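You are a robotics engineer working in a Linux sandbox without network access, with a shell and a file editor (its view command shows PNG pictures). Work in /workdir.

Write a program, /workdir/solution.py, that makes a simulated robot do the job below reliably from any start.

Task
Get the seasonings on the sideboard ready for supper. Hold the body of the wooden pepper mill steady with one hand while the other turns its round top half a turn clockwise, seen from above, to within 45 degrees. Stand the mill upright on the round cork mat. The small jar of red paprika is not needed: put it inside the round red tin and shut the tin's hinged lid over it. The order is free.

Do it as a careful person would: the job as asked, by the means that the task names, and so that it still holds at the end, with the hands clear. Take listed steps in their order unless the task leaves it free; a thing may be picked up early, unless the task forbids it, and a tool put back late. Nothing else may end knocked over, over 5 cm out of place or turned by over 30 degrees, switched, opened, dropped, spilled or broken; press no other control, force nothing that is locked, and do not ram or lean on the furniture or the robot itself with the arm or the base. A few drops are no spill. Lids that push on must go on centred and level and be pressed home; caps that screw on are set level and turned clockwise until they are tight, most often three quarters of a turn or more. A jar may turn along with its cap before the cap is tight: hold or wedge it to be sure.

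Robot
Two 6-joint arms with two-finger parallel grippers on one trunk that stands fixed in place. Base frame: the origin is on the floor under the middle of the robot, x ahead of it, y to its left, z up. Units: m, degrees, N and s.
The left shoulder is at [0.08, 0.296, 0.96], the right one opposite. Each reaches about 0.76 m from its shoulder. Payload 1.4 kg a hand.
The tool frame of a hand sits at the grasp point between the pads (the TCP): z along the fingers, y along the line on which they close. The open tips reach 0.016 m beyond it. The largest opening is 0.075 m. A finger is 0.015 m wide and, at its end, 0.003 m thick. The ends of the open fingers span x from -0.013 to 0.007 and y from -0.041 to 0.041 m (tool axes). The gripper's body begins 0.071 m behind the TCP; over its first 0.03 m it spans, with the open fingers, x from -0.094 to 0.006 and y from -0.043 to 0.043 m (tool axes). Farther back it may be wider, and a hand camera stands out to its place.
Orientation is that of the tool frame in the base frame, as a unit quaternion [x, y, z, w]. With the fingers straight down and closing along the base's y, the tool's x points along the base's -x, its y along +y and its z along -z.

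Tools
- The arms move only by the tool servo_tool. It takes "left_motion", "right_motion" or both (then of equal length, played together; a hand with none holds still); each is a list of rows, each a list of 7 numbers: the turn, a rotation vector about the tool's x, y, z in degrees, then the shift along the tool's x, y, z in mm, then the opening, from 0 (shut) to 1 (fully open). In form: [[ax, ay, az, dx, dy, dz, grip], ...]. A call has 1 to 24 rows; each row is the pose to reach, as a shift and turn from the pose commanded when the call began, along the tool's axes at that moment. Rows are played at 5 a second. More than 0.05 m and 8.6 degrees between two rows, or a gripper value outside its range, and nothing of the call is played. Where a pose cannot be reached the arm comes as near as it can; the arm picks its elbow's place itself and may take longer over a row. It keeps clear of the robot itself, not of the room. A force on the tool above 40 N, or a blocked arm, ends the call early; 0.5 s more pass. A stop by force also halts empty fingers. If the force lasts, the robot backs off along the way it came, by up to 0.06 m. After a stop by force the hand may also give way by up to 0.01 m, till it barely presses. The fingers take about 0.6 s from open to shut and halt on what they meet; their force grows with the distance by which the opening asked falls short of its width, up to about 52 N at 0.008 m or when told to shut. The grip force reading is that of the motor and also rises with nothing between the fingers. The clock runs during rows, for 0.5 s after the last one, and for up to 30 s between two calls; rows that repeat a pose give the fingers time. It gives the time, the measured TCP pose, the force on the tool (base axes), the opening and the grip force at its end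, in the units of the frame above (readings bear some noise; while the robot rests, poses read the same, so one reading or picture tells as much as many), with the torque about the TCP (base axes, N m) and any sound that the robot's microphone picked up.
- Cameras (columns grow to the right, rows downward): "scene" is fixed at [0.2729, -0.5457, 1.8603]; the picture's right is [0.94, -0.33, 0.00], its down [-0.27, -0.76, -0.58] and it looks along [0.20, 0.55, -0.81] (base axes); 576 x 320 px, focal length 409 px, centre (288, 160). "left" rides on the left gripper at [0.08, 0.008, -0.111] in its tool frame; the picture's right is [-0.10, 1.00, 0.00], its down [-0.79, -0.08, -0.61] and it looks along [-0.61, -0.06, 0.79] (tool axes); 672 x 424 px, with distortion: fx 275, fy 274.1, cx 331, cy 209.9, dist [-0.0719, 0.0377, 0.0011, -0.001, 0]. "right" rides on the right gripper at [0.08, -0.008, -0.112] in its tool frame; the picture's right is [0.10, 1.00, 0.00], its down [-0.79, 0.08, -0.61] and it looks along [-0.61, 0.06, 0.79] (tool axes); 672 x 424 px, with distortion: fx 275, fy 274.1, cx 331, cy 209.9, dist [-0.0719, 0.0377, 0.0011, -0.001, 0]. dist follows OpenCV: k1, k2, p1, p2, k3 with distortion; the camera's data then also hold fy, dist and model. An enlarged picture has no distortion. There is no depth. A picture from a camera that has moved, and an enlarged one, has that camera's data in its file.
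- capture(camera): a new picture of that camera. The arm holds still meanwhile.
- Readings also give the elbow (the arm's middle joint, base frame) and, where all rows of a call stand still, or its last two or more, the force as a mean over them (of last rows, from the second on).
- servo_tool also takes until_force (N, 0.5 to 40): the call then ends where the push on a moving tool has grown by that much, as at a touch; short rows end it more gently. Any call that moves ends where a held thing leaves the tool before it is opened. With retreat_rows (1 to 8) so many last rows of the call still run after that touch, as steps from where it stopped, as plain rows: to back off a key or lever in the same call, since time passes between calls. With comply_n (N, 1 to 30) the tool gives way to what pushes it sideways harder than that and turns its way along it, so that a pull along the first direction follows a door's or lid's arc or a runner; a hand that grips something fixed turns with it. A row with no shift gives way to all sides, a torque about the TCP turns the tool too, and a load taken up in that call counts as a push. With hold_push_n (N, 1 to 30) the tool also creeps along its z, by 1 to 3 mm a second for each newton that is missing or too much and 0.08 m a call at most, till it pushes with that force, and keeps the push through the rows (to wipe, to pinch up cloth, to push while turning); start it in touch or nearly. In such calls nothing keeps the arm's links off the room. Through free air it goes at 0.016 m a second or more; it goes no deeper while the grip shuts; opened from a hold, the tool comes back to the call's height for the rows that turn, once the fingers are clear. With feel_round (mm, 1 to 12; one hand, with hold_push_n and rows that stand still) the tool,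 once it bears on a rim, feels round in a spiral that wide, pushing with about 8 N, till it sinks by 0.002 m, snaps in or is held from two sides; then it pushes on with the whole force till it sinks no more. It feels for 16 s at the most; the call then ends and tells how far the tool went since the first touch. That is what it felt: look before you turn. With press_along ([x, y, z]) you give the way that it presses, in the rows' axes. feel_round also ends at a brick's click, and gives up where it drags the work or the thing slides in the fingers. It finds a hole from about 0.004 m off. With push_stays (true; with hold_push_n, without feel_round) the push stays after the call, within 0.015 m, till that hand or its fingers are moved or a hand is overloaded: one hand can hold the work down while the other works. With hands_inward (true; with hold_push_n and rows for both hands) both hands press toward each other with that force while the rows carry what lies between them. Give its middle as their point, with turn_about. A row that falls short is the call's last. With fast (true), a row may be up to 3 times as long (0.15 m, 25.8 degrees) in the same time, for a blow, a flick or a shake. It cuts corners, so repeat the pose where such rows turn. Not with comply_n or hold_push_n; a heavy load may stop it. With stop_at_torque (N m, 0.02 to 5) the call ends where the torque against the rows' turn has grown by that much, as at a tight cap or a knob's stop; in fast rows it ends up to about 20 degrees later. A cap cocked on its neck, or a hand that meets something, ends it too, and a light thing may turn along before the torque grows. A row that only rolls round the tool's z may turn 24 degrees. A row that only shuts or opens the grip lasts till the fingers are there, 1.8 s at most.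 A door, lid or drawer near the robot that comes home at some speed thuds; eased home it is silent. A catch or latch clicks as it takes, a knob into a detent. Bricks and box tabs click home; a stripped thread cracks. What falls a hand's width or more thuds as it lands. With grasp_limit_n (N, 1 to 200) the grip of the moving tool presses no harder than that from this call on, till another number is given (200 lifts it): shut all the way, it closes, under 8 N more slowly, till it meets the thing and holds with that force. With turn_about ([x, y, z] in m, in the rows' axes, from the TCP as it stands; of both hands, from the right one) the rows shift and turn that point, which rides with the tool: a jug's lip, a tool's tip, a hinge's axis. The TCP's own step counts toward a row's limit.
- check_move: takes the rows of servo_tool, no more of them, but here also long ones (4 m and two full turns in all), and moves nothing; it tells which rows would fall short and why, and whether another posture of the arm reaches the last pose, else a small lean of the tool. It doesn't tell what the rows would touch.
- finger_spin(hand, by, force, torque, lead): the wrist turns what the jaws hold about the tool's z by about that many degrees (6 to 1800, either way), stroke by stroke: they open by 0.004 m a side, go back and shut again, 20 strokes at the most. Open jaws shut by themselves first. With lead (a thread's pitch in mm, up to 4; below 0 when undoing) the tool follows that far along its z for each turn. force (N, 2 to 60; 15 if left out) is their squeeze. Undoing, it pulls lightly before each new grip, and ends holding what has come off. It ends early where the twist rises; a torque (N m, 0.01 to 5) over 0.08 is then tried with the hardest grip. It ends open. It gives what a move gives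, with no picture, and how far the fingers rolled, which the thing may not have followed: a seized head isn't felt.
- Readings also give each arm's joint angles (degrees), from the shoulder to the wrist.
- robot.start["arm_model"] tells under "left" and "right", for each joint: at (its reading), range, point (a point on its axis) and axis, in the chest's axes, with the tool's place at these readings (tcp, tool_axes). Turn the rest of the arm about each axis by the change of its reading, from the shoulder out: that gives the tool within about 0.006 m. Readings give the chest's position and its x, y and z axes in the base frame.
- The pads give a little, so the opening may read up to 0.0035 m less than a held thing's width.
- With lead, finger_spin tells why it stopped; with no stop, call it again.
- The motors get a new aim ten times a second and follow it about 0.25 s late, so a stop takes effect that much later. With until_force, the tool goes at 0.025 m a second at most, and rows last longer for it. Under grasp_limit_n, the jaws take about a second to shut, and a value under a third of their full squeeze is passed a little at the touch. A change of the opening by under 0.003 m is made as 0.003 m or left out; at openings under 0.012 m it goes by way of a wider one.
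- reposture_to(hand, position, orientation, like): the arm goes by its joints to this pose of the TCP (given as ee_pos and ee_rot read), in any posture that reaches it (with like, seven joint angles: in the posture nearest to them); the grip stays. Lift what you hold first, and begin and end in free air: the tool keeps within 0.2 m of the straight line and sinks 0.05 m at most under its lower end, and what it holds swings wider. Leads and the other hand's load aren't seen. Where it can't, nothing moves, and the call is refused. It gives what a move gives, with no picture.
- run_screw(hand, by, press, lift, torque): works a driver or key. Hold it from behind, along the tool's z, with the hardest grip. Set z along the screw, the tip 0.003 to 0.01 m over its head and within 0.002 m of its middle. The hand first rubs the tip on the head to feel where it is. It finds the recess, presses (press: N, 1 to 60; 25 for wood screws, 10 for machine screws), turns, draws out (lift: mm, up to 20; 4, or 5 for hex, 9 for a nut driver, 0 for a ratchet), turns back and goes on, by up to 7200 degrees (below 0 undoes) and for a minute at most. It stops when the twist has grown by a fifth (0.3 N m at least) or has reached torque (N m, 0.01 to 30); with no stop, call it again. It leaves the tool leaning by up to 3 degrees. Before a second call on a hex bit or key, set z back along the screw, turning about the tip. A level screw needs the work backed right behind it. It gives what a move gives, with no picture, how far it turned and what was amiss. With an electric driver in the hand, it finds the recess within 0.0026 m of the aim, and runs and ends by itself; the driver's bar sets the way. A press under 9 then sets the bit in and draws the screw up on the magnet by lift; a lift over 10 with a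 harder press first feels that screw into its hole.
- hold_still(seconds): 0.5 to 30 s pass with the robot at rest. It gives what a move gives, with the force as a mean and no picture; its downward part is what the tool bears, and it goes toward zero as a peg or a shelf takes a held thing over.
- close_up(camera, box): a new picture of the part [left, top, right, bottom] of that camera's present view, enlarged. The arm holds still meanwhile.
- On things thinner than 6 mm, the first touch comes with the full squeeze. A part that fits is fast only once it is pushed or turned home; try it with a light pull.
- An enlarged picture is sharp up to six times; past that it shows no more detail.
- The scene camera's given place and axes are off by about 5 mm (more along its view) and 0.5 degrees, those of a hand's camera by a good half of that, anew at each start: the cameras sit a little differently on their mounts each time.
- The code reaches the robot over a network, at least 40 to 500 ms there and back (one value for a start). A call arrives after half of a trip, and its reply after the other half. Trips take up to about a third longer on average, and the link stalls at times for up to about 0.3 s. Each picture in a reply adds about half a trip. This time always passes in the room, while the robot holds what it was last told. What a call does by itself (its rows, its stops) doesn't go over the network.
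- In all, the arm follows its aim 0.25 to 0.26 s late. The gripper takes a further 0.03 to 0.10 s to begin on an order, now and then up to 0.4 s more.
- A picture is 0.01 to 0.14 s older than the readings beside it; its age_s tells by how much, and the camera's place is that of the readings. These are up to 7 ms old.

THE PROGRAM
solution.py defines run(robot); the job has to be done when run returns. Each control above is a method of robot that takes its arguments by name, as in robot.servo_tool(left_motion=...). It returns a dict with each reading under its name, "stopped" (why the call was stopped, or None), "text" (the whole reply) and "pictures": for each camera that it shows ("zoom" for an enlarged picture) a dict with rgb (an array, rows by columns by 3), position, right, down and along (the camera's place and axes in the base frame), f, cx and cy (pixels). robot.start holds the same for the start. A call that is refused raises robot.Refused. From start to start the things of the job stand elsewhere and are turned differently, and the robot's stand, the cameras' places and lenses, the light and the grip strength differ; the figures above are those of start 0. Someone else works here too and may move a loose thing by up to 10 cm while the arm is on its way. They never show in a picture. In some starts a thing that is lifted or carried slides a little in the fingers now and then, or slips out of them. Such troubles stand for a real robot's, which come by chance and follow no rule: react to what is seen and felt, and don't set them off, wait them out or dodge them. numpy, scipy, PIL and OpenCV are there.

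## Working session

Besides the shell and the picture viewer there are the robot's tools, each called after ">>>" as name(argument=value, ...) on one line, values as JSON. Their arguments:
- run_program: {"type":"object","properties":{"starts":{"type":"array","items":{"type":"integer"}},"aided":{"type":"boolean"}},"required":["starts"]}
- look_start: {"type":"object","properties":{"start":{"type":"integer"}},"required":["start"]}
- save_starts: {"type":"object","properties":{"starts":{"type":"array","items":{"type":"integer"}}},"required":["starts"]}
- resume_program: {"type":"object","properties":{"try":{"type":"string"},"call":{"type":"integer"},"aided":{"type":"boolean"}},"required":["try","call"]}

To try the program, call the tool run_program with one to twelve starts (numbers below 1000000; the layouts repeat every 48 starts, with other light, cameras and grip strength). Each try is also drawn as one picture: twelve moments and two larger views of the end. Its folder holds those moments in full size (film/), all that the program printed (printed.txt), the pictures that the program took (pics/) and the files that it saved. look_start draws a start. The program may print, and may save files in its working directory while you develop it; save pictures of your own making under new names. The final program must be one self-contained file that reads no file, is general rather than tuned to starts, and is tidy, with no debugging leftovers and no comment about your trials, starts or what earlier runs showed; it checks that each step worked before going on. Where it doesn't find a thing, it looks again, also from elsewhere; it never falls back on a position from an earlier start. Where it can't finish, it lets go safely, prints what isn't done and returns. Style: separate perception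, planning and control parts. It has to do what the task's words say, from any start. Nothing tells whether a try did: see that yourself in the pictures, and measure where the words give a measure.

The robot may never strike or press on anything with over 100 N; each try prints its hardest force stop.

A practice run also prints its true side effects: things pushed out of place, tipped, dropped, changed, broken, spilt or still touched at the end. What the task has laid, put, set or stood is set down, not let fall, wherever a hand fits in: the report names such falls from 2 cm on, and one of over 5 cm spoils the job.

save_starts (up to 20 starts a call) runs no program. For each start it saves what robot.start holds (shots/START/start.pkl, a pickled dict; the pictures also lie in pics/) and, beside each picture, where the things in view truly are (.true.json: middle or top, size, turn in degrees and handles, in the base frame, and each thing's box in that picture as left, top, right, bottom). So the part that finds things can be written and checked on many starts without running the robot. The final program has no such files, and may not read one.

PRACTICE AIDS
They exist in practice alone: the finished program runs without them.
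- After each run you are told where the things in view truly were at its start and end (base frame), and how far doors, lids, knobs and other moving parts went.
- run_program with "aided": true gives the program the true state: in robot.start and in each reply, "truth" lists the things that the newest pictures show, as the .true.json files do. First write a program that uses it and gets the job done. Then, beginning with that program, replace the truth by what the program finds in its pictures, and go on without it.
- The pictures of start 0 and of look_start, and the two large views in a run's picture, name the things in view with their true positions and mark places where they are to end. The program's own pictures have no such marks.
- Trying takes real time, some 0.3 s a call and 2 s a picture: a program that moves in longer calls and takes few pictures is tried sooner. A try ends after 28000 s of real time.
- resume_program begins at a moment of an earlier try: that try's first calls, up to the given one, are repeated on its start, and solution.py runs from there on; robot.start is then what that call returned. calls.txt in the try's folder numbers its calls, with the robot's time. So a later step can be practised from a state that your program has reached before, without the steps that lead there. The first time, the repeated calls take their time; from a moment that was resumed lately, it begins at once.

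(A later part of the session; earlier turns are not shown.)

```bash
cd /workdir && sed -n 281,540p src/20_planning.py; cat dev/build.sh
```

```text
    if goal.lying:
        box = [(facing - 90 * DEG, facing + 90 * DEG), (25 * DEG, 78 * DEG), (-0.012, 0.012), (-0.018, 0.018)]
    else:
        box = [(facing - 70 * DEG, facing + 70 * DEG), ((20 - 15 * far) * DEG, 55 * DEG),
               (0, far * np.ptp(GRIP_HEIGHTS[name])), (0, shortest)]
    low, high = np.r_[box, [(0, WIDEST - GRIP_WIDTH[name] - 0.016)], np.transpose(_put_box(goal))].T
    straight = np.clip(np.r_[facing, (30 - 20 * far) * DEG, high[2:4], 0, 0, 0, facing, np.zeros(6)], low, high)
    best, margin = search(judge, low, high, rounds=20, seeds=[straight], enough=GOOD)
    grasp = grasps(name, frame, best[None])[0]
    put = _put_chain(world, name, seat(inverse(tool_pose(grasp)) @ frame), goal, best[None, 5:])[0]
    return Plan(arm, margin, {"pick": approach(grasp, goal.lying), "opening": WIDEST - best[4], "put": put}, best[5:])


def plan_put(world, arm, name, grip, goal, earlier=None):
    """Chooses how to stand a thing, held as grip tells, at the goal; if it can, much as an earlier plan did."""
    world = world.reaching(goal.point(world))

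    def judge(rows):
        parts, cost, chain = _judge_put(world, arm, name, grip, goal, rows)
        score, margin = worth(*parts)
        if earlier is not None:
            cost = cost + 0.03 * np.linalg.norm((chain[:, 0] - earlier.chains["put"][0]) * STANCE_SCALE, axis=1)
        return score - cost, margin

    seeds = [] if earlier is None else [earlier.choice]
    best, margin = search(judge, *_put_box(goal), first=300, seeds=seeds, enough=GOOD / 2 if seeds else GOOD)
    return Plan(arm, margin, {"put": _put_chain(world, name, grip, goal, best[None])[0]}, best)


def free_spots(world, name, point, near=False):
    """A few spots at which a thing might be put down: near a point, or else roomy ones on its way there."""
    along, depth = np.meshgrid(np.arange(-0.3, 0.31, 0.01), np.arange(0.06, 0.145, 0.02))
    spots = world.edge.points(along.ravel(), depth.ravel())
    room = np.min([world.without(name).distance(spots + height * UP, floors=False) for height in (0.03, 0.14)], 0)
    for other, gap in (("mat", 0.03), ("tin", 0.0)):
        if other in world.things:
            room = np.minimum(room, np.linalg.norm(spots - world.things[other][:3, 3], axis=1) - RADIUS[other] + gap)
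    detour = (0.6 if near else 0.1) * np.linalg.norm(spots - point, axis=1)
    merit = np.minimum(room, 0.16) - 0.2 * abs(along.ravel()) - detour - (room < RADIUS[name] + 0.04)
    found = []
    for _ in range(4):
        found.append(spots[merit.argmax()])
        merit[np.linalg.norm(spots - found[-1], axis=1) < 0.05] = -np.inf
    return found


# ---- Turning the mill's top ----------------------------------------------------------

def swung(stance, angle):
    """The turning hand's stance after a swing round the mill's axis."""
    out = stance + [0, 0, 0, angle, 0, 0]
    out[..., :3] += SHORT * (heading(stance[..., 3]) - heading(out[..., 3]))
    return out


def turning_chains(foot, angles):
    """The holding and the turning hand's moves for the angles: holder's azimuth and dip, turner's azimuth and dip."""
    hold = stances_at(foot + HOLD_HEIGHT * UP - SHORT * heading(angles[..., 0]), angles[..., 0], angles[..., 1])
    height = MILL_NECK + 0.016 * np.sin(angles[..., 3:4]) + 0.007 * np.cos(angles[..., 3:4])  # the tips stay above it
    halfway = stances_at(foot + height * UP - SHORT * heading(angles[..., 2]), angles[..., 2], angles[..., 3])
    begin, end = swung(halfway, STROKE / 2), swung(halfway, -STROKE / 2)
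    return {"hold": approach(hold, rise=0.005), "reach": straight_in(begin), "stroke": np.stack([begin, end], -2)}


def plan_turning(world, holder, turner, in_place):
    """Chooses the two grasps and, unless the mill is to stay in place, the spot for them.

    The holder has to come in nearly level, or its fingers would cover the mill's top as well. Its camera then
    hangs lower than the sideboard's top, so the spot lies near the front edge.
    """
    now = world.things["mill"][:3, 3]
    bare = replace(world.without("mill"), other_arm=None)

    def feet(rows):
        if in_place:
            return np.tile(now, (len(rows), 1))
        return world.edge.points(rows[:, 5], rows[:, 4])

    def judge(rows):
        foot = feet(rows)
        chains = turning_chains(foot, rows)
        swing = np.concatenate([between(chains["stroke"], 2), chains["reach"][:, :1]], 1)
        held, sizes = holder.balls(holder.solve(tool_pose(chains["hold"][:, 1]))[0], 2 * RADIUS["mill"])
        centres, radii = turner.balls(turner.solve(tool_pose(swing))[0], HEAD_OPENING)
        apart = [(ball_distance(moving.reshape(-1, 3), (still, sizes)).reshape(-1, len(radii)) - radii).min()
                 for moving, still in zip(centres, held)]
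        parts = [margins(bare, holder, between(chains["hold"], 2), WIDEST).min(1) + 0.004,
                 margins(bare, turner, swing, HEAD_OPENING).min(1), np.array(apart) - 0.004]
        if not in_place:
            parts.append(bare.distance(apply(pose(foot + 0.047 * UP), skin("mill")[:8])).min(1) - 0.01)
        if not in_place and "mat" in world.things:
            parts.append(np.linalg.norm((foot - world.things["mat"][:3, 3])[:, :2], axis=1) - RADIUS["mat"] - 0.04)
        score, margin = worth(*parts)
        return score - 0.004 * abs(rows[:, 1]) - 0.001 * rows[:, 3] + 0.05 * rows[:, 4] - 0.005 * np.linalg.norm(
            foot - now, axis=1), margin

    (hold_low, hold_high), (turn_low, turn_high) = (np.sort(-arm.side * np.array(span) * DEG)
                                                    for arm, span in ((holder, (0, 70)), (turner, (10, 100))))
    best, margin = search(judge, [hold_low, 0, turn_low, 5 * DEG, 0.045, -0.2],
                          [hold_high, 15 * DEG, turn_high, 75 * DEG, 0.09, 0.2], rounds=20, brood=80, enough=GOOD)
    return Plan(holder, margin, {"foot": feet(best[None])[0], "angles": best[:4]})


# ---- Shutting the lid ----------------------------------------------------------------

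def _lid_moves(world, rows, side):
    """Stances and openings that keep the lid's edge between the jaws while it swings down."""
    (place, inset, behind, azimuth, dip, last_azimuth, last_dip, wide, narrow, last) = rows.T[:, :, None]
    share = np.linspace(0, 1, 8)
    angles = world.lid_angle + (last - world.lid_angle) * share
    lids = lid_frame(world.things["tin"], angles)
    local = (RADIUS["lid"] - inset)[..., None] * heading(place) + (0.004 + behind * (1 - share))[..., None] * UP
    points = np.einsum("nkij,nkj->nki", lids[..., :3, :3], local) + lids[..., :3, 3]
    azimuth, dip = azimuth + (last_azimuth - azimuth) * share, dip + (last_dip - dip) * share
    normal = np.einsum("nkji,nkj->nki", spin(2, azimuth) @ spin(1, dip), side * lids[..., :3, 2])
    stances = stances_at(points, azimuth, dip, np.unwrap(np.arctan2(normal[..., 2], normal[..., 1])))
    return stances, wide + (narrow - wide) * share, angles


def plan_lid(world, arm):
    """Chooses how the open jaws go astride the lid's edge, to push it over and then to let it down.

    The lid falls shut by itself from about 65 degrees, so the lower the jaws can go with it, the more softly.
    """
    world = world.reaching(world.things["lid"][:3, 3])
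    bare, fingers = world.without("lid"), 2 * len(arm.FINGER)

    def judge(rows, side):
        stances, openings, angles = _lid_moves(world, rows, side)
        path = np.concatenate([stances, backed_off(stances[:, -1:], 0.05)], 1)
        room = margins(bare, arm, path, np.c_[openings, openings[:, -1]]).min(1)
        entering = margins(world, arm, between(straight_in(stances[:, 0]), 3), openings[:, :1]).min(1)
        lids = lid_frame(world.things["tin"], angles)
        centres, radii = arm.balls(arm.solve(tool_pose(stances))[0], openings)
        gaps = lid_distance(lids, centres) - radii
        tips = np.stack([np.full_like(openings, 0.002), side * openings / 2, np.full_like(openings, 0.016)], -1)
        outer, inner = (apply(inverse(lids) @ tool_pose(stances), (tips * [1, sign, 1])[:, :, None])[:, :, 0]
                        for sign in (1, -1))
        pushes = np.where(angles > 50 * DEG, RADIUS["lid"] - np.hypot(outer[..., 0], outer[..., 1]), 1).min(1)
        bears = np.where(angles < 85 * DEG, RADIUS["lid"] - np.hypot(inner[..., 0], inner[..., 1]), 1).min(1)
        astride = np.minimum(outer[..., 2] - 0.006, -inner[..., 2]).min(1)
        score, margin = worth(room + 0.004, entering + 0.002, gaps[..., :fingers].min((1, 2)) + 0.010,
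                              gaps[..., fingers:].min((1, 2)) - 0.005, pushes - 0.005, astride + 0.01)
        lever = (HINGE[0] - outer[:, 0, 0]) - 0.07
        return (score + 0.2 * np.minimum(bears, 0.015) - 0.012 * rows[:, 9] - 0.03 * rows[:, 7:9].sum(1)
                + 0.1 * np.minimum(lever, 0.02)), margin

    low = [90 * DEG, 0.0, -0.025, -80 * DEG, -10 * DEG, -80 * DEG, -10 * DEG, 0.04, 0.032, 8 * DEG]
    high = [270 * DEG, 0.045, 0.025, 80 * DEG, 60 * DEG, 80 * DEG, 60 * DEG, WIDEST, 0.06, 42 * DEG]
    found = [(side, *search(lambda rows: judge(rows, side), low, high, rounds=20, brood=80, enough=GOOD))
             for side in (1, -1)]
    side, best, margin = max(found, key=lambda each: judge(each[1][None], each[0])[0][0])
    stances, openings, _ = (part[0] for part in _lid_moves(world, best[None], side))
    return Plan(arm, margin, {"enter": straight_in(stances[0]), "swing": stances, "openings": openings,
                              "leave": np.stack([stances[-1], backed_off(stances[-1], 0.05)])})


# ---- Getting there -------------------------------------------------------------------

def plan_path(world, arm, start, end, opening, load=None):
    """A chain of stances from start to end round all obstacles; a load (name, grip) is kept low."""
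    count = int(np.clip(np.linalg.norm((end - start) * STANCE_SCALE) / 0.04 + 3, 4, 10))

    def chains(rows):
        detours = np.pad(rows.reshape(len(rows), -1, 6), ((0, 0), (1, 1), (0, 0)))
        return np.linspace(start, end, detours.shape[1]) + detours

    def room_along(path):
        room = margins(world, arm, path, opening)
        if load is None:
            return room, 0.0
        frames = tool_pose(path) @ load[1]
        feet = frames[..., :3, 3]
        room = np.minimum.reduce([room, load_margins(world, load[0], frames),
                                  load_margins(world, load[0], frames, floors=True) + 0.012])
        tilt = 0.0 if lies(tool_pose(start) @ load[1]) else 1 - frames[..., 2, 2]
        exposure = feet[..., 2] - TOP + 2 * np.maximum(0.04 - world.edge.depth(feet), 0) + 0.2 * tilt
        return room, exposure.mean(-1)

    ends = room_along(np.stack([start, end]))[0]

    def judge(rows):
        path = between(chains(rows), count)
        room, exposure = room_along(path)
        steps = np.linalg.norm(np.diff(path, axis=1) * STANCE_SCALE, axis=-1)
        gone = np.c_[np.zeros(len(rows)), steps.cumsum(1)]
        wanted = np.minimum(np.minimum(ends[0] + 0.3 * gone, ends[1] + 0.3 * (gone[:, -1:] - gone)), 1.5 * ROOMY)
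        lack = np.maximum(wanted - room, 0)
        score = -lack.max(1) - lack.mean(1) - 0.02 * gone[:, -1] - 0.1 * exposure - 0.1 * steps.max(1)
        return score, (room - np.minimum(wanted - 2 * TIGHT, 0)).min(1)

    straight = np.zeros((1, 12))
    if judge(straight)[1][0] >= min(*ends, 1.5 * ROOMY) - 1e-4 and load is None:
        return Plan(arm, max(min(ends), TIGHT), {"path": np.stack([start, end])})
    plans = []
    for vias, brood, rounds in ((2, 40, 16), (2, 120, 22), (3, 160, 26)):
        bound = np.tile([0.2, 0.15, 0.15, 0.6, 0.6, 0.6 * (load is None)], vias)
        seeds = [0 * bound, np.random.default_rng(1).uniform(-bound, bound, (2 * brood, len(bound))) / 3]
        best, margin = search(judge, -bound, bound, first=2 * brood, rounds=rounds, brood=brood, seeds=seeds)
        plans.append(Plan(arm, margin, {"path": chains(best[None])[0]}))
        if margin > max(min(*ends, 3 * TIGHT) - 0.001, TIGHT):
            break
    return max(plans, key=lambda plan: plan.margin)


def short_of(name, frame, chain):
    """The first part of a path, on which the hand stays well away from a thing at this pose."""
    path = between(chain, 20)
    gaps = np.linalg.norm(path[:, :3] - middle(name, frame), axis=1) - RADIUS[name]
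    return path[np.logical_and.accumulate(gaps > WARY)]


def legs(world, name, grip, chain):
    """A loaded hand's path, cut so that a load which slides down on one leg cannot shove anything far."""
    path = between(chain, 20)
    feet = (tool_pose(path) @ grip)[:, :3, 3]
    gaps = [np.linalg.norm((feet[1:] - frame[:3, 3])[:, :2], axis=1) - RADIUS[other] - RADIUS[name]
            for other, frame in world.without(name, "lid").things.items()]
    allowed = np.clip(np.min([np.ones(len(feet) - 1), *gaps], 0) + 0.03, 0.03, 0.12)
    count = np.cumsum(np.linalg.norm(np.diff(feet, axis=0) * [1, 1, 0.4], axis=1) / allowed)
    cuts = np.searchsorted(count, np.linspace(0, count[-1], int(count[-1]) + 2)[1:-1])
    return [leg for leg in np.split(path[1:], cuts) if len(leg)]


def plan_peek(world, arm):
    """A stance from which the hand's camera looks past the lid into the tin, as steeply as may be."""
    target = world.things["tin"][:3, 3] + 0.07 * UP

    def stances(rows):
        azimuth, slope, distance = rows.T
        sight = (spin(2, azimuth) @ spin(1, slope))[..., 0]
        axes = tool_pose(stances_at(np.zeros(3), azimuth, slope + 15 * DEG))[..., :3, :3]
        return stances_at(target - distance[:, None] * sight - axes @ arm.CAMERA, azimuth, slope + 15 * DEG), sight

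    def judge(rows):
        stance, sight = stances(rows)
        line = target - sight[:, None] * np.linspace(0.03, 0.25, 12)[:, None]
        view = lid_distance(world.things["lid"], line).min(1)
        score, margin = worth(margins(world, arm, stance, WIDEST) - 0.01, view - 0.015)
        return score + 0.02 * rows[:, 1], margin

    low, high = [-85 * DEG, 20 * DEG, 0.17], [85 * DEG, 60 * DEG, 0.35]
    best, margin = search(judge, low, high, first=200, rounds=10, brood=60)
    return Plan(arm, margin, {"peek": stances(best[None])[0]})


def plan_lookout(world, arm, along, target):
    """A stance in front of the sideboard, near this place along it, from which the hand's camera sees the target."""
    point = world.edge.points(along, -0.11) + 0.15 * UP
    wanted = np.r_[point, 0.7 * bearing(target - point), 40 * DEG, 0.0]
    span = np.array([0.12, 0.1, 0.08, 0.4, 0.2, 0.0])

    def judge(rows):
        room = margins(world, arm, wanted + rows * span, WIDEST)
        return np.minimum(room, 2 * ROOMY) - 0.005 * (rows ** 2).sum(1), room

    return wanted + span * search(judge, -np.ones(6), np.ones(6), first=100, rounds=8, brood=40, seeds=[np.zeros(6)])[0]


#!/bin/bash
cd /workdir; cat src/*.py > dev/sol.py
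if [ "$1" = final ]; then cp dev/sol.py solution.py; else cat dev/sol.py dev/hooks.py > solution.py; fi
python -c "import solution"
```

```bash
cd /workdir && dev/build.sh final && cmp solution.py dev/sol.py && grep -nE "open\(|pickle|imwrite|imread|np\.load|np\.save|truth|time\.sleep|os\.|sys\." solution.py; grep -n "print(" solution.py; python dev/unused.py; awk 'length>120' solution.py; wc -l solution.py; md5sum solution.py
```

```text
2038:            print(f"{step.__name__}: {mishap}")
2051:                    print(f"clearing the {hand.side} hand: {mishap}")
2070:    print("Not done: " + ", ".join(undone) if undone else "Done.")
def run 2060
2072 solution.py
c8db7102c6b4e71fa08c38d192ff1541  solution.py
```

>>> run_program(starts=[336,337,338,339,340,341,342,343,344,345,346,347], aided=false)

```text
start 336: the program ran to its end; ended at 239 s after 168 calls; force stops 0; side effects: none; picture: runs/027_start336/film.png
truly, at the start (base frame, m): pepper mill middle [0.444, 0.166, 0.963], turned -25.0 degrees; pepper mill top middle [0.444, 0.166, 1.013], turned to 0.0 degrees (shut 0.0, open 360.0); cork trivet middle [0.483, 0.334, 0.937], turned 167.0 degrees; paprika jar middle [0.569, 0.001, 0.967], turned -93.0 degrees; empty biscuits caddy middle [0.468, -0.256, 0.98], turned -130.0 degrees; empty biscuits caddy lid middle [0.543, -0.318, 1.101], turned to 105.0 degrees (shut 0.0, open 105.0); wine cooler dial middle [0.415, 0.457, 0.812], turned to 70.0 degrees (shut 0.0, open 140.0); wire bottle carrier middle [0.72, 0.175, 1.104], turned -90.0 degrees; flared glass vase middle [0.65, -0.14, 1.03], turned -90.0 degrees
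truly, at the end (base frame, m): pepper mill middle [0.481, 0.334, 0.977], turned -24.0 degrees; pepper mill top middle [0.481, 0.334, 1.027], turned to 178.5 degrees (shut 0.0, open 360.0); cork trivet middle [0.483, 0.334, 0.937], turned 167.0 degrees; empty biscuits caddy middle [0.468, -0.256, 0.98], turned -129.0 degrees; empty biscuits caddy lid middle [0.467, -0.256, 1.036], turned to -0.0 degrees (shut 0.0, open 105.0); wine cooler dial middle [0.415, 0.457, 0.812], turned to 70.0 degrees (shut 0.0, open 140.0); flared glass vase middle [0.65, -0.14, 1.03], turned -90.0 degrees; radio volume dial middle [0.665, 0.502, 1.045], turned to 0.0 degrees (shut 0.0, open 140.0)
truly, parts that move: pepper mill top turns from 0 (shut) to 360 (open) degrees: 0 at the start, -0.1 to 178.5 on the way, 178.5 at the end; empty biscuits caddy lid turns from 0 (shut) to 105 (open) degrees: 105 at the start, -0 to 105 on the way, -0 at the end; wine cooler dial turns from 0 (shut) to 140 (open) degrees: 70 at the start, 70 to 70 on the way, 70 at the end; radio volume dial turns from 0 (shut) to 140 (open) degrees: 0 at the start, 0 to 0 on the way, 0 at the end
Done.

start 337: the program ran to its end; ended at 344 s after 205 calls; force stops 0; side effects: none; picture: runs/027_start337/film.png
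truly, at the start (base frame, m): pepper mill middle [0.675, 0.242, 0.963], turned -142.0 degrees; pepper mill top middle [0.675, 0.242, 1.013], turned to -0.0 degrees (shut 0.0, open 360.0); cork trivet middle [0.586, 0.51, 0.937], turned -95.0 degrees; paprika jar middle [0.556, 0.055, 0.967], turned -160.0 degrees; empty biscuits caddy middle [0.546, -0.222, 0.98], turned -88.0 degrees; empty biscuits caddy lid middle [0.643, -0.218, 1.101], turned to 105.0 degrees (shut 0.0, open 105.0); wine cooler dial middle [0.515, 0.507, 0.812], turned to 70.0 degrees (shut 0.0, open 140.0)
truly, at the end (base frame, m): pepper mill middle [0.585, 0.506, 0.977], turned -142.0 degrees; pepper mill top middle [0.585, 0.506, 1.027], turned to 177.1 degrees (shut 0.0, open 360.0); cork trivet middle [0.586, 0.51, 0.937], turned -95.0 degrees; empty biscuits caddy middle [0.55, -0.223, 0.98], turned -94.0 degrees; empty biscuits caddy lid middle [0.549, -0.222, 1.036], turned to -0.0 degrees (shut 0.0, open 105.0); wine cooler dial middle [0.515, 0.507, 0.812], turned to 70.0 degrees (shut 0.0, open 140.0); bunch of twigs middle [0.768, 0.219, 1.172], turned -89.0 degrees
truly, parts that move: pepper mill top turns from 0 (shut) to 360 (open) degrees: -0 at the start, -0.1 to 177.1 on the way, 177.1 at the end; empty biscuits caddy lid turns from 0 (shut) to 105 (open) degrees: 105 at the start, -0 to 105 on the way, -0 at the end; wine cooler dial turns from 0 (shut) to 140 (open) degrees: 70 at the start, 70 to 70 on the way, 70 at the end; radio volume dial turns from 0 (shut) to 140 (open) degrees: 0 at the start, 0 to 0 on the way, 0 at the end
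Done.

start 338: the program ran to its end; ended at 360 s after 200 calls; force stops 0; side effects: none; picture: runs/027_start338/film.png
truly, at the start (base frame, m): pepper mill middle [0.539, 0.122, 0.963], turned -43.0 degrees; pepper mill top middle [0.539, 0.122, 1.013], turned to -0.0 degrees (shut 0.0, open 360.0); cork trivet middle [0.576, 0.27, 0.937], turned 89.0 degrees; paprika jar middle [0.557, -0.018, 0.967], turned -93.0 degrees; empty biscuits caddy middle [0.547, -0.168, 0.98], turned 11.0 degrees; empty biscuits caddy lid middle [0.528, -0.073, 1.101], turned to 105.0 degrees (shut 0.0, open 105.0); flared glass vase middle [0.75, -0.14, 1.03], turned -90.0 degrees
truly, at the end (base frame, m): pepper mill middle [0.573, 0.27, 0.977], turned -42.0 degrees; pepper mill top middle [0.573, 0.27, 1.027], turned to 176.3 degrees (shut 0.0, open 360.0); cork trivet middle [0.576, 0.27, 0.937], turned 89.0 degrees; empty biscuits caddy middle [0.547, -0.168, 0.98], turned 11.0 degrees; empty biscuits caddy lid middle [0.547, -0.169, 1.036], turned to -0.0 degrees (shut 0.0, open 105.0); wine cooler dial middle [0.515, 0.457, 0.812], turned to 70.0 degrees (shut 0.0, open 140.0); radio volume dial middle [0.765, 0.502, 1.045], turned to 0.0 degrees (shut 0.0, open 140.0); flared glass vase middle [0.75, -0.14, 1.03], turned -90.0 degrees
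truly, parts that move: pepper mill top turns from 0 (shut) to 360 (open) degrees: -0 at the start, -0.2 to 176.3 on the way, 176.3 at the end; empty biscuits caddy lid turns from 0 (shut) to 105 (open) degrees: 105 at the start, -0 to 105 on the way, -0 at the end; radio volume dial turns from 0 (shut) to 140 (open) degrees: 0 at the start, 0 to 0 on the way, 0 at the end; wine cooler dial turns from 0 (shut) to 140 (open) degrees: 70 at the start, 70 to 70 on the way, 70 at the end
Done.

start 339: the program ran to its end; ended at 384 s after 204 calls; force stops 0; side effects: none; picture: runs/027_start339/film.png
truly, at the start (base frame, m): pepper mill middle [0.672, -0.042, 0.963], turned -103.0 degrees; pepper mill top middle [0.672, -0.042, 1.013], turned to -0.0 degrees (shut 0.0, open 360.0); cork trivet middle [0.578, 0.389, 0.937], turned 135.0 degrees; paprika jar middle [0.554, -0.045, 0.967], turned 36.0 degrees; empty biscuits caddy middle [0.549, -0.272, 0.98], turned -152.0 degrees; empty biscuits caddy lid middle [0.594, -0.358, 1.101], turned to 105.0 degrees (shut 0.0, open 105.0); radio volume dial middle [0.765, 0.452, 1.045], turned to 0.0 degrees (shut 0.0, open 140.0)
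truly, at the end (base frame, m): pepper mill middle [0.577, 0.389, 0.977], turned -103.0 degrees; pepper mill top middle [0.577, 0.389, 1.027], turned to 176.1 degrees (shut 0.0, open 360.0); cork trivet middle [0.578, 0.389, 0.937], turned 135.0 degrees; empty biscuits caddy middle [0.549, -0.272, 0.98], turned -152.0 degrees; empty biscuits caddy lid middle [0.549, -0.271, 1.036], turned to -0.0 degrees (shut 0.0, open 105.0); wine cooler dial middle [0.515, 0.407, 0.812], turned to 70.0 degrees (shut 0.0, open 140.0); flared glass vase middle [0.75, -0.19, 1.03], turned -90.0 degrees; radio volume dial middle [0.765, 0.452, 1.045], turned to 0.0 degrees (shut 0.0, open 140.0)
truly, parts that move: pepper mill top turns from 0 (shut) to 360 (open) degrees: -0 at the start, -0 to 176.1 on the way, 176.1 at the end; empty biscuits caddy lid turns from 0 (shut) to 105 (open) degrees: 105 at the start, -0 to 105 on the way, -0 at the end; radio volume dial turns from 0 (shut) to 140 (open) degrees: 0 at the start, 0 to 0 on the way, 0 at the end; wine cooler dial turns from 0 (shut) to 140 (open) degrees: 70 at the start, 70 to 70 on the way, 70 at the end
Done.

start 340: the program ran to its end; ended at 248 s after 165 calls; force stops 0; side effects: none; picture: runs/027_start340/film.png
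truly, at the start (base frame, m): pepper mill middle [0.539, 0.126, 0.963], turned -116.0 degrees; pepper mill top middle [0.539, 0.126, 1.013], turned to 0.0 degrees (shut 0.0, open 360.0); cork trivet middle [0.563, 0.41, 0.937], turned -106.0 degrees; paprika jar middle [0.629, -0.015, 0.967], turned -76.0 degrees; empty biscuits caddy middle [0.55, -0.183, 0.98], turned 133.0 degrees; empty biscuits caddy lid middle [0.479, -0.249, 1.101], turned to 105.0 degrees (shut 0.0, open 105.0); wine cooler dial middle [0.515, 0.557, 0.812], turned to 70.0 degrees (shut 0.0, open 140.0)
truly, at the end (base frame, m): pepper mill middle [0.56, 0.407, 0.977], turned -116.0 degrees; pepper mill top middle [0.56, 0.407, 1.027], turned to 177.3 degrees (shut 0.0, open 360.0); cork trivet middle [0.563, 0.41, 0.937], turned -106.0 degrees; empty biscuits caddy middle [0.55, -0.183, 0.98], turned 133.0 degrees; empty biscuits caddy lid middle [0.55, -0.182, 1.036], turned to -0.0 degrees (shut 0.0, open 105.0); wine cooler dial middle [0.515, 0.557, 0.812], turned to 70.0 degrees (shut 0.0, open 140.0); bunch of twigs middle [0.768, 0.269, 1.172], turned -89.0 degrees
truly, parts that move: pepper mill top turns from 0 (shut) to 360 (open) degrees: 0 at the start, 0 to 177.3 on the way, 177.3 at the end; empty biscuits caddy lid turns from 0 (shut) to 105 (open) degrees: 105 at the start, -0 to 105 on the way, -0 at the end; wine cooler dial turns from 0 (shut) to 140 (open) degrees: 70 at the start, 70 to 70 on the way, 70 at the end; radio volume dial turns from 0 (shut) to 140 (open) degrees: 0 at the start, 0 to 0 on the way, 0 at the end
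Done.

start 341: the program ran to its end; ended at 306 s after 198 calls; force stops 0; side effects: none; picture: runs/027_start341/film.png
truly, at the start (base frame, m): pepper mill middle [0.526, 0.155, 0.963], turned 111.0 degrees; pepper mill top middle [0.526, 0.155, 1.013], turned to -0.0 degrees (shut 0.0, open 360.0); cork trivet middle [0.473, 0.405, 0.937], turned 61.0 degrees; paprika jar middle [0.579, -0.019, 0.967], turned 18.0 degrees; empty biscuits caddy middle [0.444, -0.241, 0.98], turned 90.0 degrees; empty biscuits caddy lid middle [0.347, -0.241, 1.101], turned to 105.0 degrees (shut 0.0, open 105.0); wine cooler dial middle [0.415, 0.457, 0.812], turned to 70.0 degrees (shut 0.0, open 140.0); wire bottle carrier middle [0.72, 0.175, 1.104], turned -90.0 degrees; flared glass vase middle [0.65, -0.14, 1.03], turned -90.0 degrees
truly, at the end (base frame, m): pepper mill middle [0.471, 0.404, 0.977], turned 112.0 degrees; pepper mill top middle [0.471, 0.404, 1.027], turned to 176.7 degrees (shut 0.0, open 360.0); cork trivet middle [0.473, 0.405, 0.937], turned 61.0 degrees; empty biscuits caddy middle [0.444, -0.241, 0.98], turned 90.0 degrees; empty biscuits caddy lid middle [0.444, -0.241, 1.036], turned to -0.0 degrees (shut 0.0, open 105.0); wine cooler dial middle [0.415, 0.457, 0.812], turned to 70.0 degrees (shut 0.0, open 140.0); flared glass vase middle [0.65, -0.14, 1.03], turned -90.0 degrees; radio volume dial middle [0.665, 0.502, 1.045], turned to 0.0 degrees (shut 0.0, open 140.0)
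truly, parts that move: pepper mill top turns from 0 (shut) to 360 (open) degrees: -0 at the start, -0 to 176.7 on the way, 176.7 at the end; empty biscuits caddy lid turns from 0 (shut) to 105 (open) degrees: 105 at the start, -0 to 105 on the way, -0 at the end; wine cooler dial turns from 0 (shut) to 140 (open) degrees: 70 at the start, 70 to 70 on the way, 70 at the end; radio volume dial turns from 0 (shut) to 140 (open) degrees: 0 at the start, 0 to 0 on the way, 0 at the end
Done.

start 342: the program ran to its end; ended at 288 s after 178 calls; force stops 0; side effects: none; picture: runs/027_start342/film.png
truly, at the start (base frame, m): pepper mill middle [0.553, 0.112, 0.963], turned -71.0 degrees; pepper mill top middle [0.553, 0.112, 1.013], turned to -0.0 degrees (shut 0.0, open 360.0); cork trivet middle [0.599, 0.279, 0.937], turned 177.0 degrees; paprika jar middle [0.538, -0.017, 0.967], turned 53.0 degrees; empty biscuits caddy middle [0.55, -0.293, 0.98], turned -26.0 degrees; empty biscuits caddy lid middle [0.592, -0.205, 1.101], turned to 105.0 degrees (shut 0.0, open 105.0); wine cooler dial middle [0.515, 0.457, 0.812], turned to 70.0 degrees (shut 0.0, open 140.0); radio volume dial middle [0.765, 0.502, 1.045], turned to 0.0 degrees (shut 0.0, open 140.0)
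truly, at the end (base frame, m): pepper mill middle [0.595, 0.281, 0.977], turned -68.0 degrees; pepper mill top middle [0.595, 0.281, 1.027], turned to 175.6 degrees (shut 0.0, open 360.0); cork trivet middle [0.599, 0.279, 0.937], turned 177.0 degrees; empty biscuits caddy middle [0.614, -0.293, 0.98], turned -10.0 degrees; empty biscuits caddy lid middle [0.614, -0.293, 1.036], turned to -0.0 degrees (shut 0.0, open 105.0); wine cooler dial middle [0.515, 0.457, 0.812], turned to 70.0 degrees (shut 0.0, open 140.0); radio volume dial middle [0.765, 0.502, 1.045], turned to 0.0 degrees (shut 0.0, open 140.0); flared glass vase middle [0.75, -0.14, 1.03], turned -90.0 degrees
truly, parts that move: pepper mill top turns from 0 (shut) to 360 (open) degrees: -0 at the start, -0.1 to 175.6 on the way, 175.6 at the end; empty biscuits caddy lid turns from 0 (shut) to 105 (open) degrees: 105 at the start, -0 to 105 on the way, -0 at the end; wine cooler dial turns from 0 (shut) to 140 (open) degrees: 70 at the start, 70 to 70 on the way, 70 at the end; radio volume dial turns from 0 (shut) to 140 (open) degrees: 0 at the start, 0 to 0 on the way, 0 at the end
stow_jar: something is not where it was
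Done.

start 343: the program ran to its end; ended at 290 s after 189 calls; force stops 0; side effects: none; picture: runs/027_start343/film.png
truly, at the start (base frame, m): pepper mill middle [0.621, 0.121, 0.963], turned -44.0 degrees; pepper mill top middle [0.621, 0.121, 1.013], turned to -0.0 degrees (shut 0.0, open 360.0); cork trivet middle [0.635, 0.483, 0.937], turned 14.0 degrees; paprika jar middle [0.685, -0.063, 0.967], turned 17.0 degrees; empty biscuits caddy middle [0.594, -0.235, 0.98], turned 109.0 degrees; empty biscuits caddy lid middle [0.502, -0.267, 1.101], turned to 105.0 degrees (shut 0.0, open 105.0); wine cooler dial middle [0.565, 0.507, 0.812], turned to 70.0 degrees (shut 0.0, open 140.0)
truly, at the end (base frame, m): pepper mill middle [0.632, 0.482, 0.977], turned -43.0 degrees; pepper mill top middle [0.632, 0.482, 1.027], turned to 175.7 degrees (shut 0.0, open 360.0); cork trivet middle [0.635, 0.483, 0.937], turned 14.0 degrees; empty biscuits caddy middle [0.593, -0.235, 0.98], turned 110.0 degrees; empty biscuits caddy lid middle [0.594, -0.234, 1.036], turned to -0.0 degrees (shut 0.0, open 105.0); wine cooler dial middle [0.565, 0.507, 0.812], turned to 70.0 degrees (shut 0.0, open 140.0); bunch of twigs middle [0.818, 0.219, 1.172], turned -89.0 degrees; radio volume dial middle [0.815, 0.552, 1.045], turned to 0.0 degrees (shut 0.0, open 140.0)
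truly, parts that move: pepper mill top turns from 0 (shut) to 360 (open) degrees: -0 at the start, -0.3 to 175.7 on the way, 175.7 at the end; empty biscuits caddy lid turns from 0 (shut) to 105 (open) degrees: 105 at the start, -0 to 105 on the way, -0 at the end; wine cooler dial turns from 0 (shut) to 140 (open) degrees: 70 at the start, 70 to 70 on the way, 70 at the end; radio volume dial turns from 0 (shut) to 140 (open) degrees: 0 at the start, 0 to 0 on the way, 0 at the end
Done.

start 344: the program ran to its end; ended at 321 s after 193 calls; force stops 0; side effects: none; picture: runs/027_start344/film.png
truly, at the start (base frame, m): pepper mill middle [0.643, 0.115, 0.963], turned -38.0 degrees; pepper mill top middle [0.643, 0.115, 1.013], turned to -0.0 degrees (shut 0.0, open 360.0); cork trivet middle [0.587, 0.296, 0.937], turned -179.0 degrees; paprika jar middle [0.611, -0.022, 0.967], turned 10.0 degrees; empty biscuits caddy middle [0.535, -0.253, 0.98], turned 90.0 degrees; empty biscuits caddy lid middle [0.438, -0.254, 1.101], turned to 105.0 degrees (shut 0.0, open 105.0); wine cooler dial middle [0.515, 0.457, 0.812], turned to 70.0 degrees (shut 0.0, open 140.0)
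truly, at the end (base frame, m): pepper mill middle [0.584, 0.295, 0.977], turned -37.0 degrees; pepper mill top middle [0.584, 0.295, 1.027], turned to 172.1 degrees (shut 0.0, open 360.0); cork trivet middle [0.587, 0.296, 0.937], turned -179.0 degrees; empty biscuits caddy middle [0.533, -0.253, 0.98], turned 88.0 degrees; empty biscuits caddy lid middle [0.533, -0.253, 1.036], turned to -0.0 degrees (shut 0.0, open 105.0); wine cooler dial middle [0.515, 0.457, 0.812], turned to 70.0 degrees (shut 0.0, open 140.0); radio volume dial middle [0.765, 0.502, 1.045], turned to 0.0 degrees (shut 0.0, open 140.0); flared glass vase middle [0.75, -0.14, 1.03], turned -90.0 degrees
truly, parts that move: pepper mill top turns from 0 (shut) to 360 (open) degrees: -0 at the start, -0.1 to 172.1 on the way, 172.1 at the end; empty biscuits caddy lid turns from 0 (shut) to 105 (open) degrees: 105 at the start, -0 to 105 on the way, -0 at the end; wine cooler dial turns from 0 (shut) to 140 (open) degrees: 70 at the start, 70 to 70 on the way, 70 at the end; radio volume dial turns from 0 (shut) to 140 (open) degrees: 0 at the start, 0 to 0 on the way, 0 at the end
Done.

start 345: the program ran to its end; ended at 313 s after 208 calls; force stops 0; side effects: none; picture: runs/027_start345/film.png
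truly, at the start (base frame, m): pepper mill middle [0.675, 0.14, 0.963], turned 16.0 degrees; pepper mill top middle [0.675, 0.14, 1.013], turned to -0.0 degrees (shut 0.0, open 360.0); cork trivet middle [0.583, 0.361, 0.937], turned 146.0 degrees; paprika jar middle [0.593, 0.039, 0.967], turned -180.0 degrees; empty biscuits caddy middle [0.579, -0.225, 0.98], turned 14.0 degrees; empty biscuits caddy lid middle [0.556, -0.13, 1.101], turned to 105.0 degrees (shut 0.0, open 105.0)
truly, at the end (base frame, m): pepper mill middle [0.58, 0.36, 0.977], turned 17.0 degrees; pepper mill top middle [0.58, 0.36, 1.027], turned to 170.4 degrees (shut 0.0, open 360.0); cork trivet middle [0.583, 0.361, 0.937], turned 146.0 degrees; empty biscuits caddy middle [0.579, -0.225, 0.98], turned 14.0 degrees; empty biscuits caddy lid middle [0.579, -0.226, 1.036], turned to -0.0 degrees (shut 0.0, open 105.0); wine cooler dial middle [0.515, 0.407, 0.812], turned to 70.0 degrees (shut 0.0, open 140.0); flared glass vase middle [0.75, -0.19, 1.03], turned -90.0 degrees; radio volume dial middle [0.765, 0.452, 1.045], turned to 0.0 degrees (shut 0.0, open 140.0)
truly, parts that move: pepper mill top turns from 0 (shut) to 360 (open) degrees: -0 at the start, -0 to 170.4 on the way, 170.4 at the end; empty biscuits caddy lid turns from 0 (shut) to 105 (open) degrees: 105 at the start, -0 to 105 on the way, -0 at the end; radio volume dial turns from 0 (shut) to 140 (open) degrees: 0 at the start, 0 to 0 on the way, 0 at the end; wine cooler dial turns from 0 (shut) to 140 (open) degrees: 70 at the start, 70 to 70 on the way, 70 at the end
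Done.

start 346: the program ran to its end; ended at 297 s after 202 calls; force stops 0; side effects: none; picture: runs/027_start346/film.png
truly, at the start (base frame, m): pepper mill middle [0.648, 0.096, 0.963], turned 114.0 degrees; pepper mill top middle [0.648, 0.096, 1.013], turned to -0.0 degrees (shut 0.0, open 360.0); cork trivet middle [0.611, 0.375, 0.937], turned 86.0 degrees; paprika jar middle [0.577, 0.132, 0.967], turned -5.0 degrees; empty biscuits caddy middle [0.565, -0.16, 0.98], turned -160.0 degrees; empty biscuits caddy lid middle [0.598, -0.251, 1.101], turned to 105.0 degrees (shut 0.0, open 105.0); wine cooler dial middle [0.515, 0.557, 0.812], turned to 70.0 degrees (shut 0.0, open 140.0); wire bottle carrier middle [0.82, 0.275, 1.104], turned -90.0 degrees
truly, at the end (base frame, m): pepper mill middle [0.607, 0.373, 0.977], turned 120.0 degrees; pepper mill top middle [0.607, 0.373, 1.027], turned to 173.9 degrees (shut 0.0, open 360.0); cork trivet middle [0.611, 0.375, 0.937], turned 86.0 degrees; empty biscuits caddy middle [0.565, -0.16, 0.98], turned -160.0 degrees; empty biscuits caddy lid middle [0.565, -0.159, 1.036], turned to -0.0 degrees (shut 0.0, open 105.0); bunch of twigs middle [0.768, 0.269, 1.172], turned -89.0 degrees
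truly, parts that move: pepper mill top turns from 0 (shut) to 360 (open) degrees: -0 at the start, -0.2 to 173.9 on the way, 173.9 at the end; empty biscuits caddy lid turns from 0 (shut) to 105 (open) degrees: 105 at the start, -0 to 105 on the way, -0 at the end; wine cooler dial turns from 0 (shut) to 140 (open) degrees: 70 at the start, 70 to 70 on the way, 70 at the end; radio volume dial turns from 0 (shut) to 140 (open) degrees: 0 at the start, 0 to 0 on the way, 0 at the end
Done.

start 347: the program ran to its end; ended at 470 s after 223 calls; force stops 0; side effects: none; picture: runs/027_start347/film.png
truly, at the start (base frame, m): pepper mill middle [0.708, 0.08, 0.963], turned 170.0 degrees; pepper mill top middle [0.708, 0.08, 1.013], turned to 0.0 degrees (shut 0.0, open 360.0); cork trivet middle [0.615, 0.454, 0.937], turned -14.0 degrees; paprika jar middle [0.63, -0.103, 0.967], turned 60.0 degrees; empty biscuits caddy middle [0.633, -0.228, 0.98], turned 94.0 degrees; empty biscuits caddy lid middle [0.536, -0.236, 1.101], turned to 105.0 degrees (shut 0.0, open 105.0); wine cooler dial middle [0.565, 0.507, 0.812], turned to 70.0 degrees (shut 0.0, open 140.0)
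truly, at the end (base frame, m): pepper mill middle [0.612, 0.452, 0.977], turned 171.0 degrees; pepper mill top middle [0.612, 0.452, 1.027], turned to 171.7 degrees (shut 0.0, open 360.0); cork trivet middle [0.615, 0.454, 0.937], turned -14.0 degrees; empty biscuits caddy middle [0.632, -0.228, 0.98], turned 96.0 degrees; empty biscuits caddy lid middle [0.633, -0.228, 1.036], turned to -0.0 degrees (shut 0.0, open 105.0); wine cooler dial middle [0.565, 0.507, 0.812], turned to 70.0 degrees (shut 0.0, open 140.0); bunch of twigs middle [0.818, 0.219, 1.172], turned -89.0 degrees
truly, parts that move: pepper mill top turns from 0 (shut) to 360 (open) degrees: 0 at the start, -0.1 to 171.7 on the way, 171.7 at the end; empty biscuits caddy lid turns from 0 (shut) to 105 (open) degrees: 105 at the start, -0 to 105 on the way, -0 at the end; wine cooler dial turns from 0 (shut) to 140 (open) degrees: 70 at the start, 70 to 70 on the way, 70 at the end; radio volume dial turns from 0 (shut) to 140 (open) degrees: 0 at the start, 0 to 0 on the way, 0 at the end
stow_jar: there is too little room to carry the jar
stow_jar: the jar is not where it was
Done.
```

View /workdir/runs/027_start342/film.png

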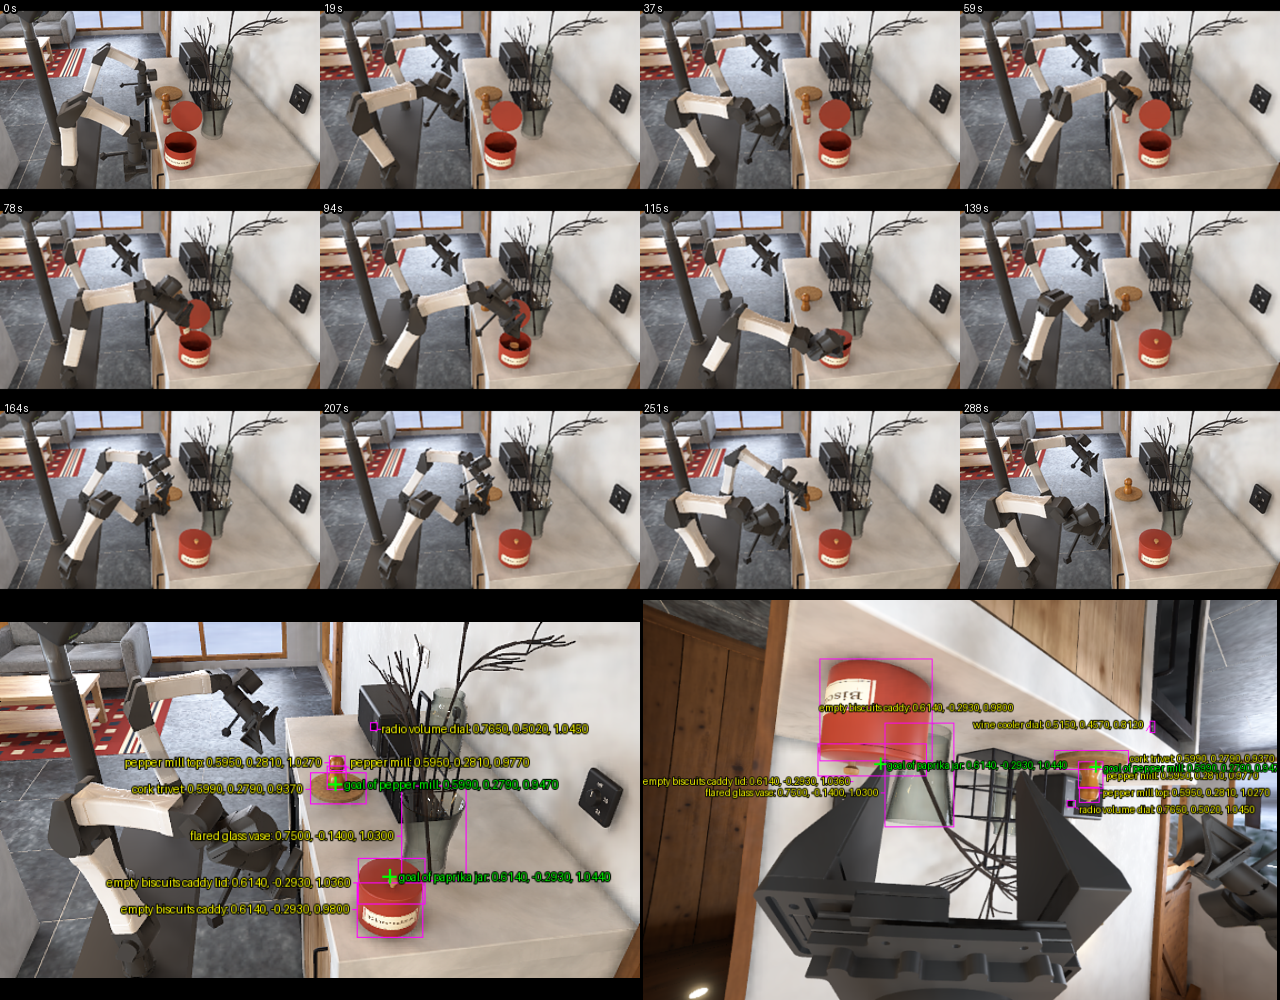

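View /workdir/runs/027_start347/film.png

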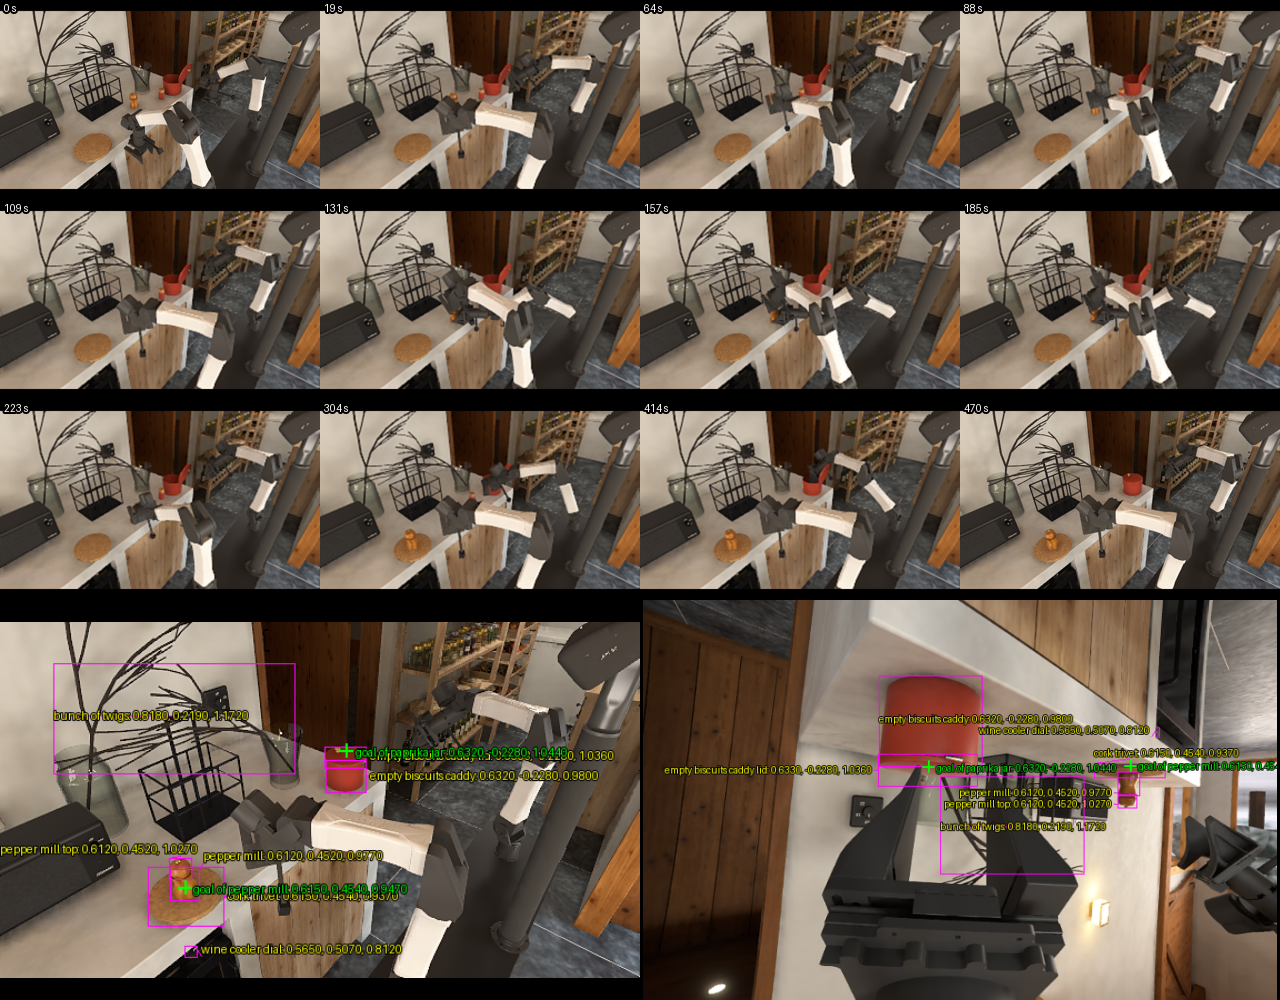

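```bash
cd /workdir && ls runs/027_start347 runs/027_start347/film && ls runs/027_start347/pics | wc -l && ls runs/027_start347/pics | head -20 && head -30 runs/027_start347/calls.txt | cut -c1-200
```

```text
runs/027_start347:
calls.txt
film
film.png
pics
printed.txt
solution.py

runs/027_start347/film:
00_0s.png
01_19s.png
02_64s.png
03_88s.png
04_109s.png
05_131s.png
06_157s.png
07_185s.png
08_223s.png
09_304s.png
10_414s.png
11_470s.png
126
000_left.json
000_left.png
000_right.json
000_right.png
000_scene.json
000_scene.png
006_left.json
006_left.png
010_left.json
010_left.png
014_right.json
014_right.png
017_right.json
017_right.png
019_right.json
019_right.png
020_left.json
020_left.png
021_left.json
021_left.png
1 3.2 s servo_tool
2 4.7 s servo_tool
3 8.0 s servo_tool
4 9.2 s hold_still
5 9.3 s capture
6 12.9 s servo_tool
7 14.0 s hold_still
8 14.2 s capture
9 18.1 s servo_tool
10 19.3 s hold_still
11 19.4 s capture
12 22.9 s servo_tool
13 24.1 s hold_still
14 24.5 s capture
15 25.1 s capture
16 25.5 s capture
17 55.7 s capture
18 63.9 s servo_tool
19 65.1 s hold_still
20 65.3 s capture
21 67.1 s servo_tool
22 68.2 s hold_still
23 69.4 s hold_still
24 69.6 s capture
25 71.2 s servo_tool
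26 71.4 s capture
27 73.7 s servo_tool
28 74.6 s servo_tool
29 75.5 s servo_tool
30 76.3 s servo_tool
```

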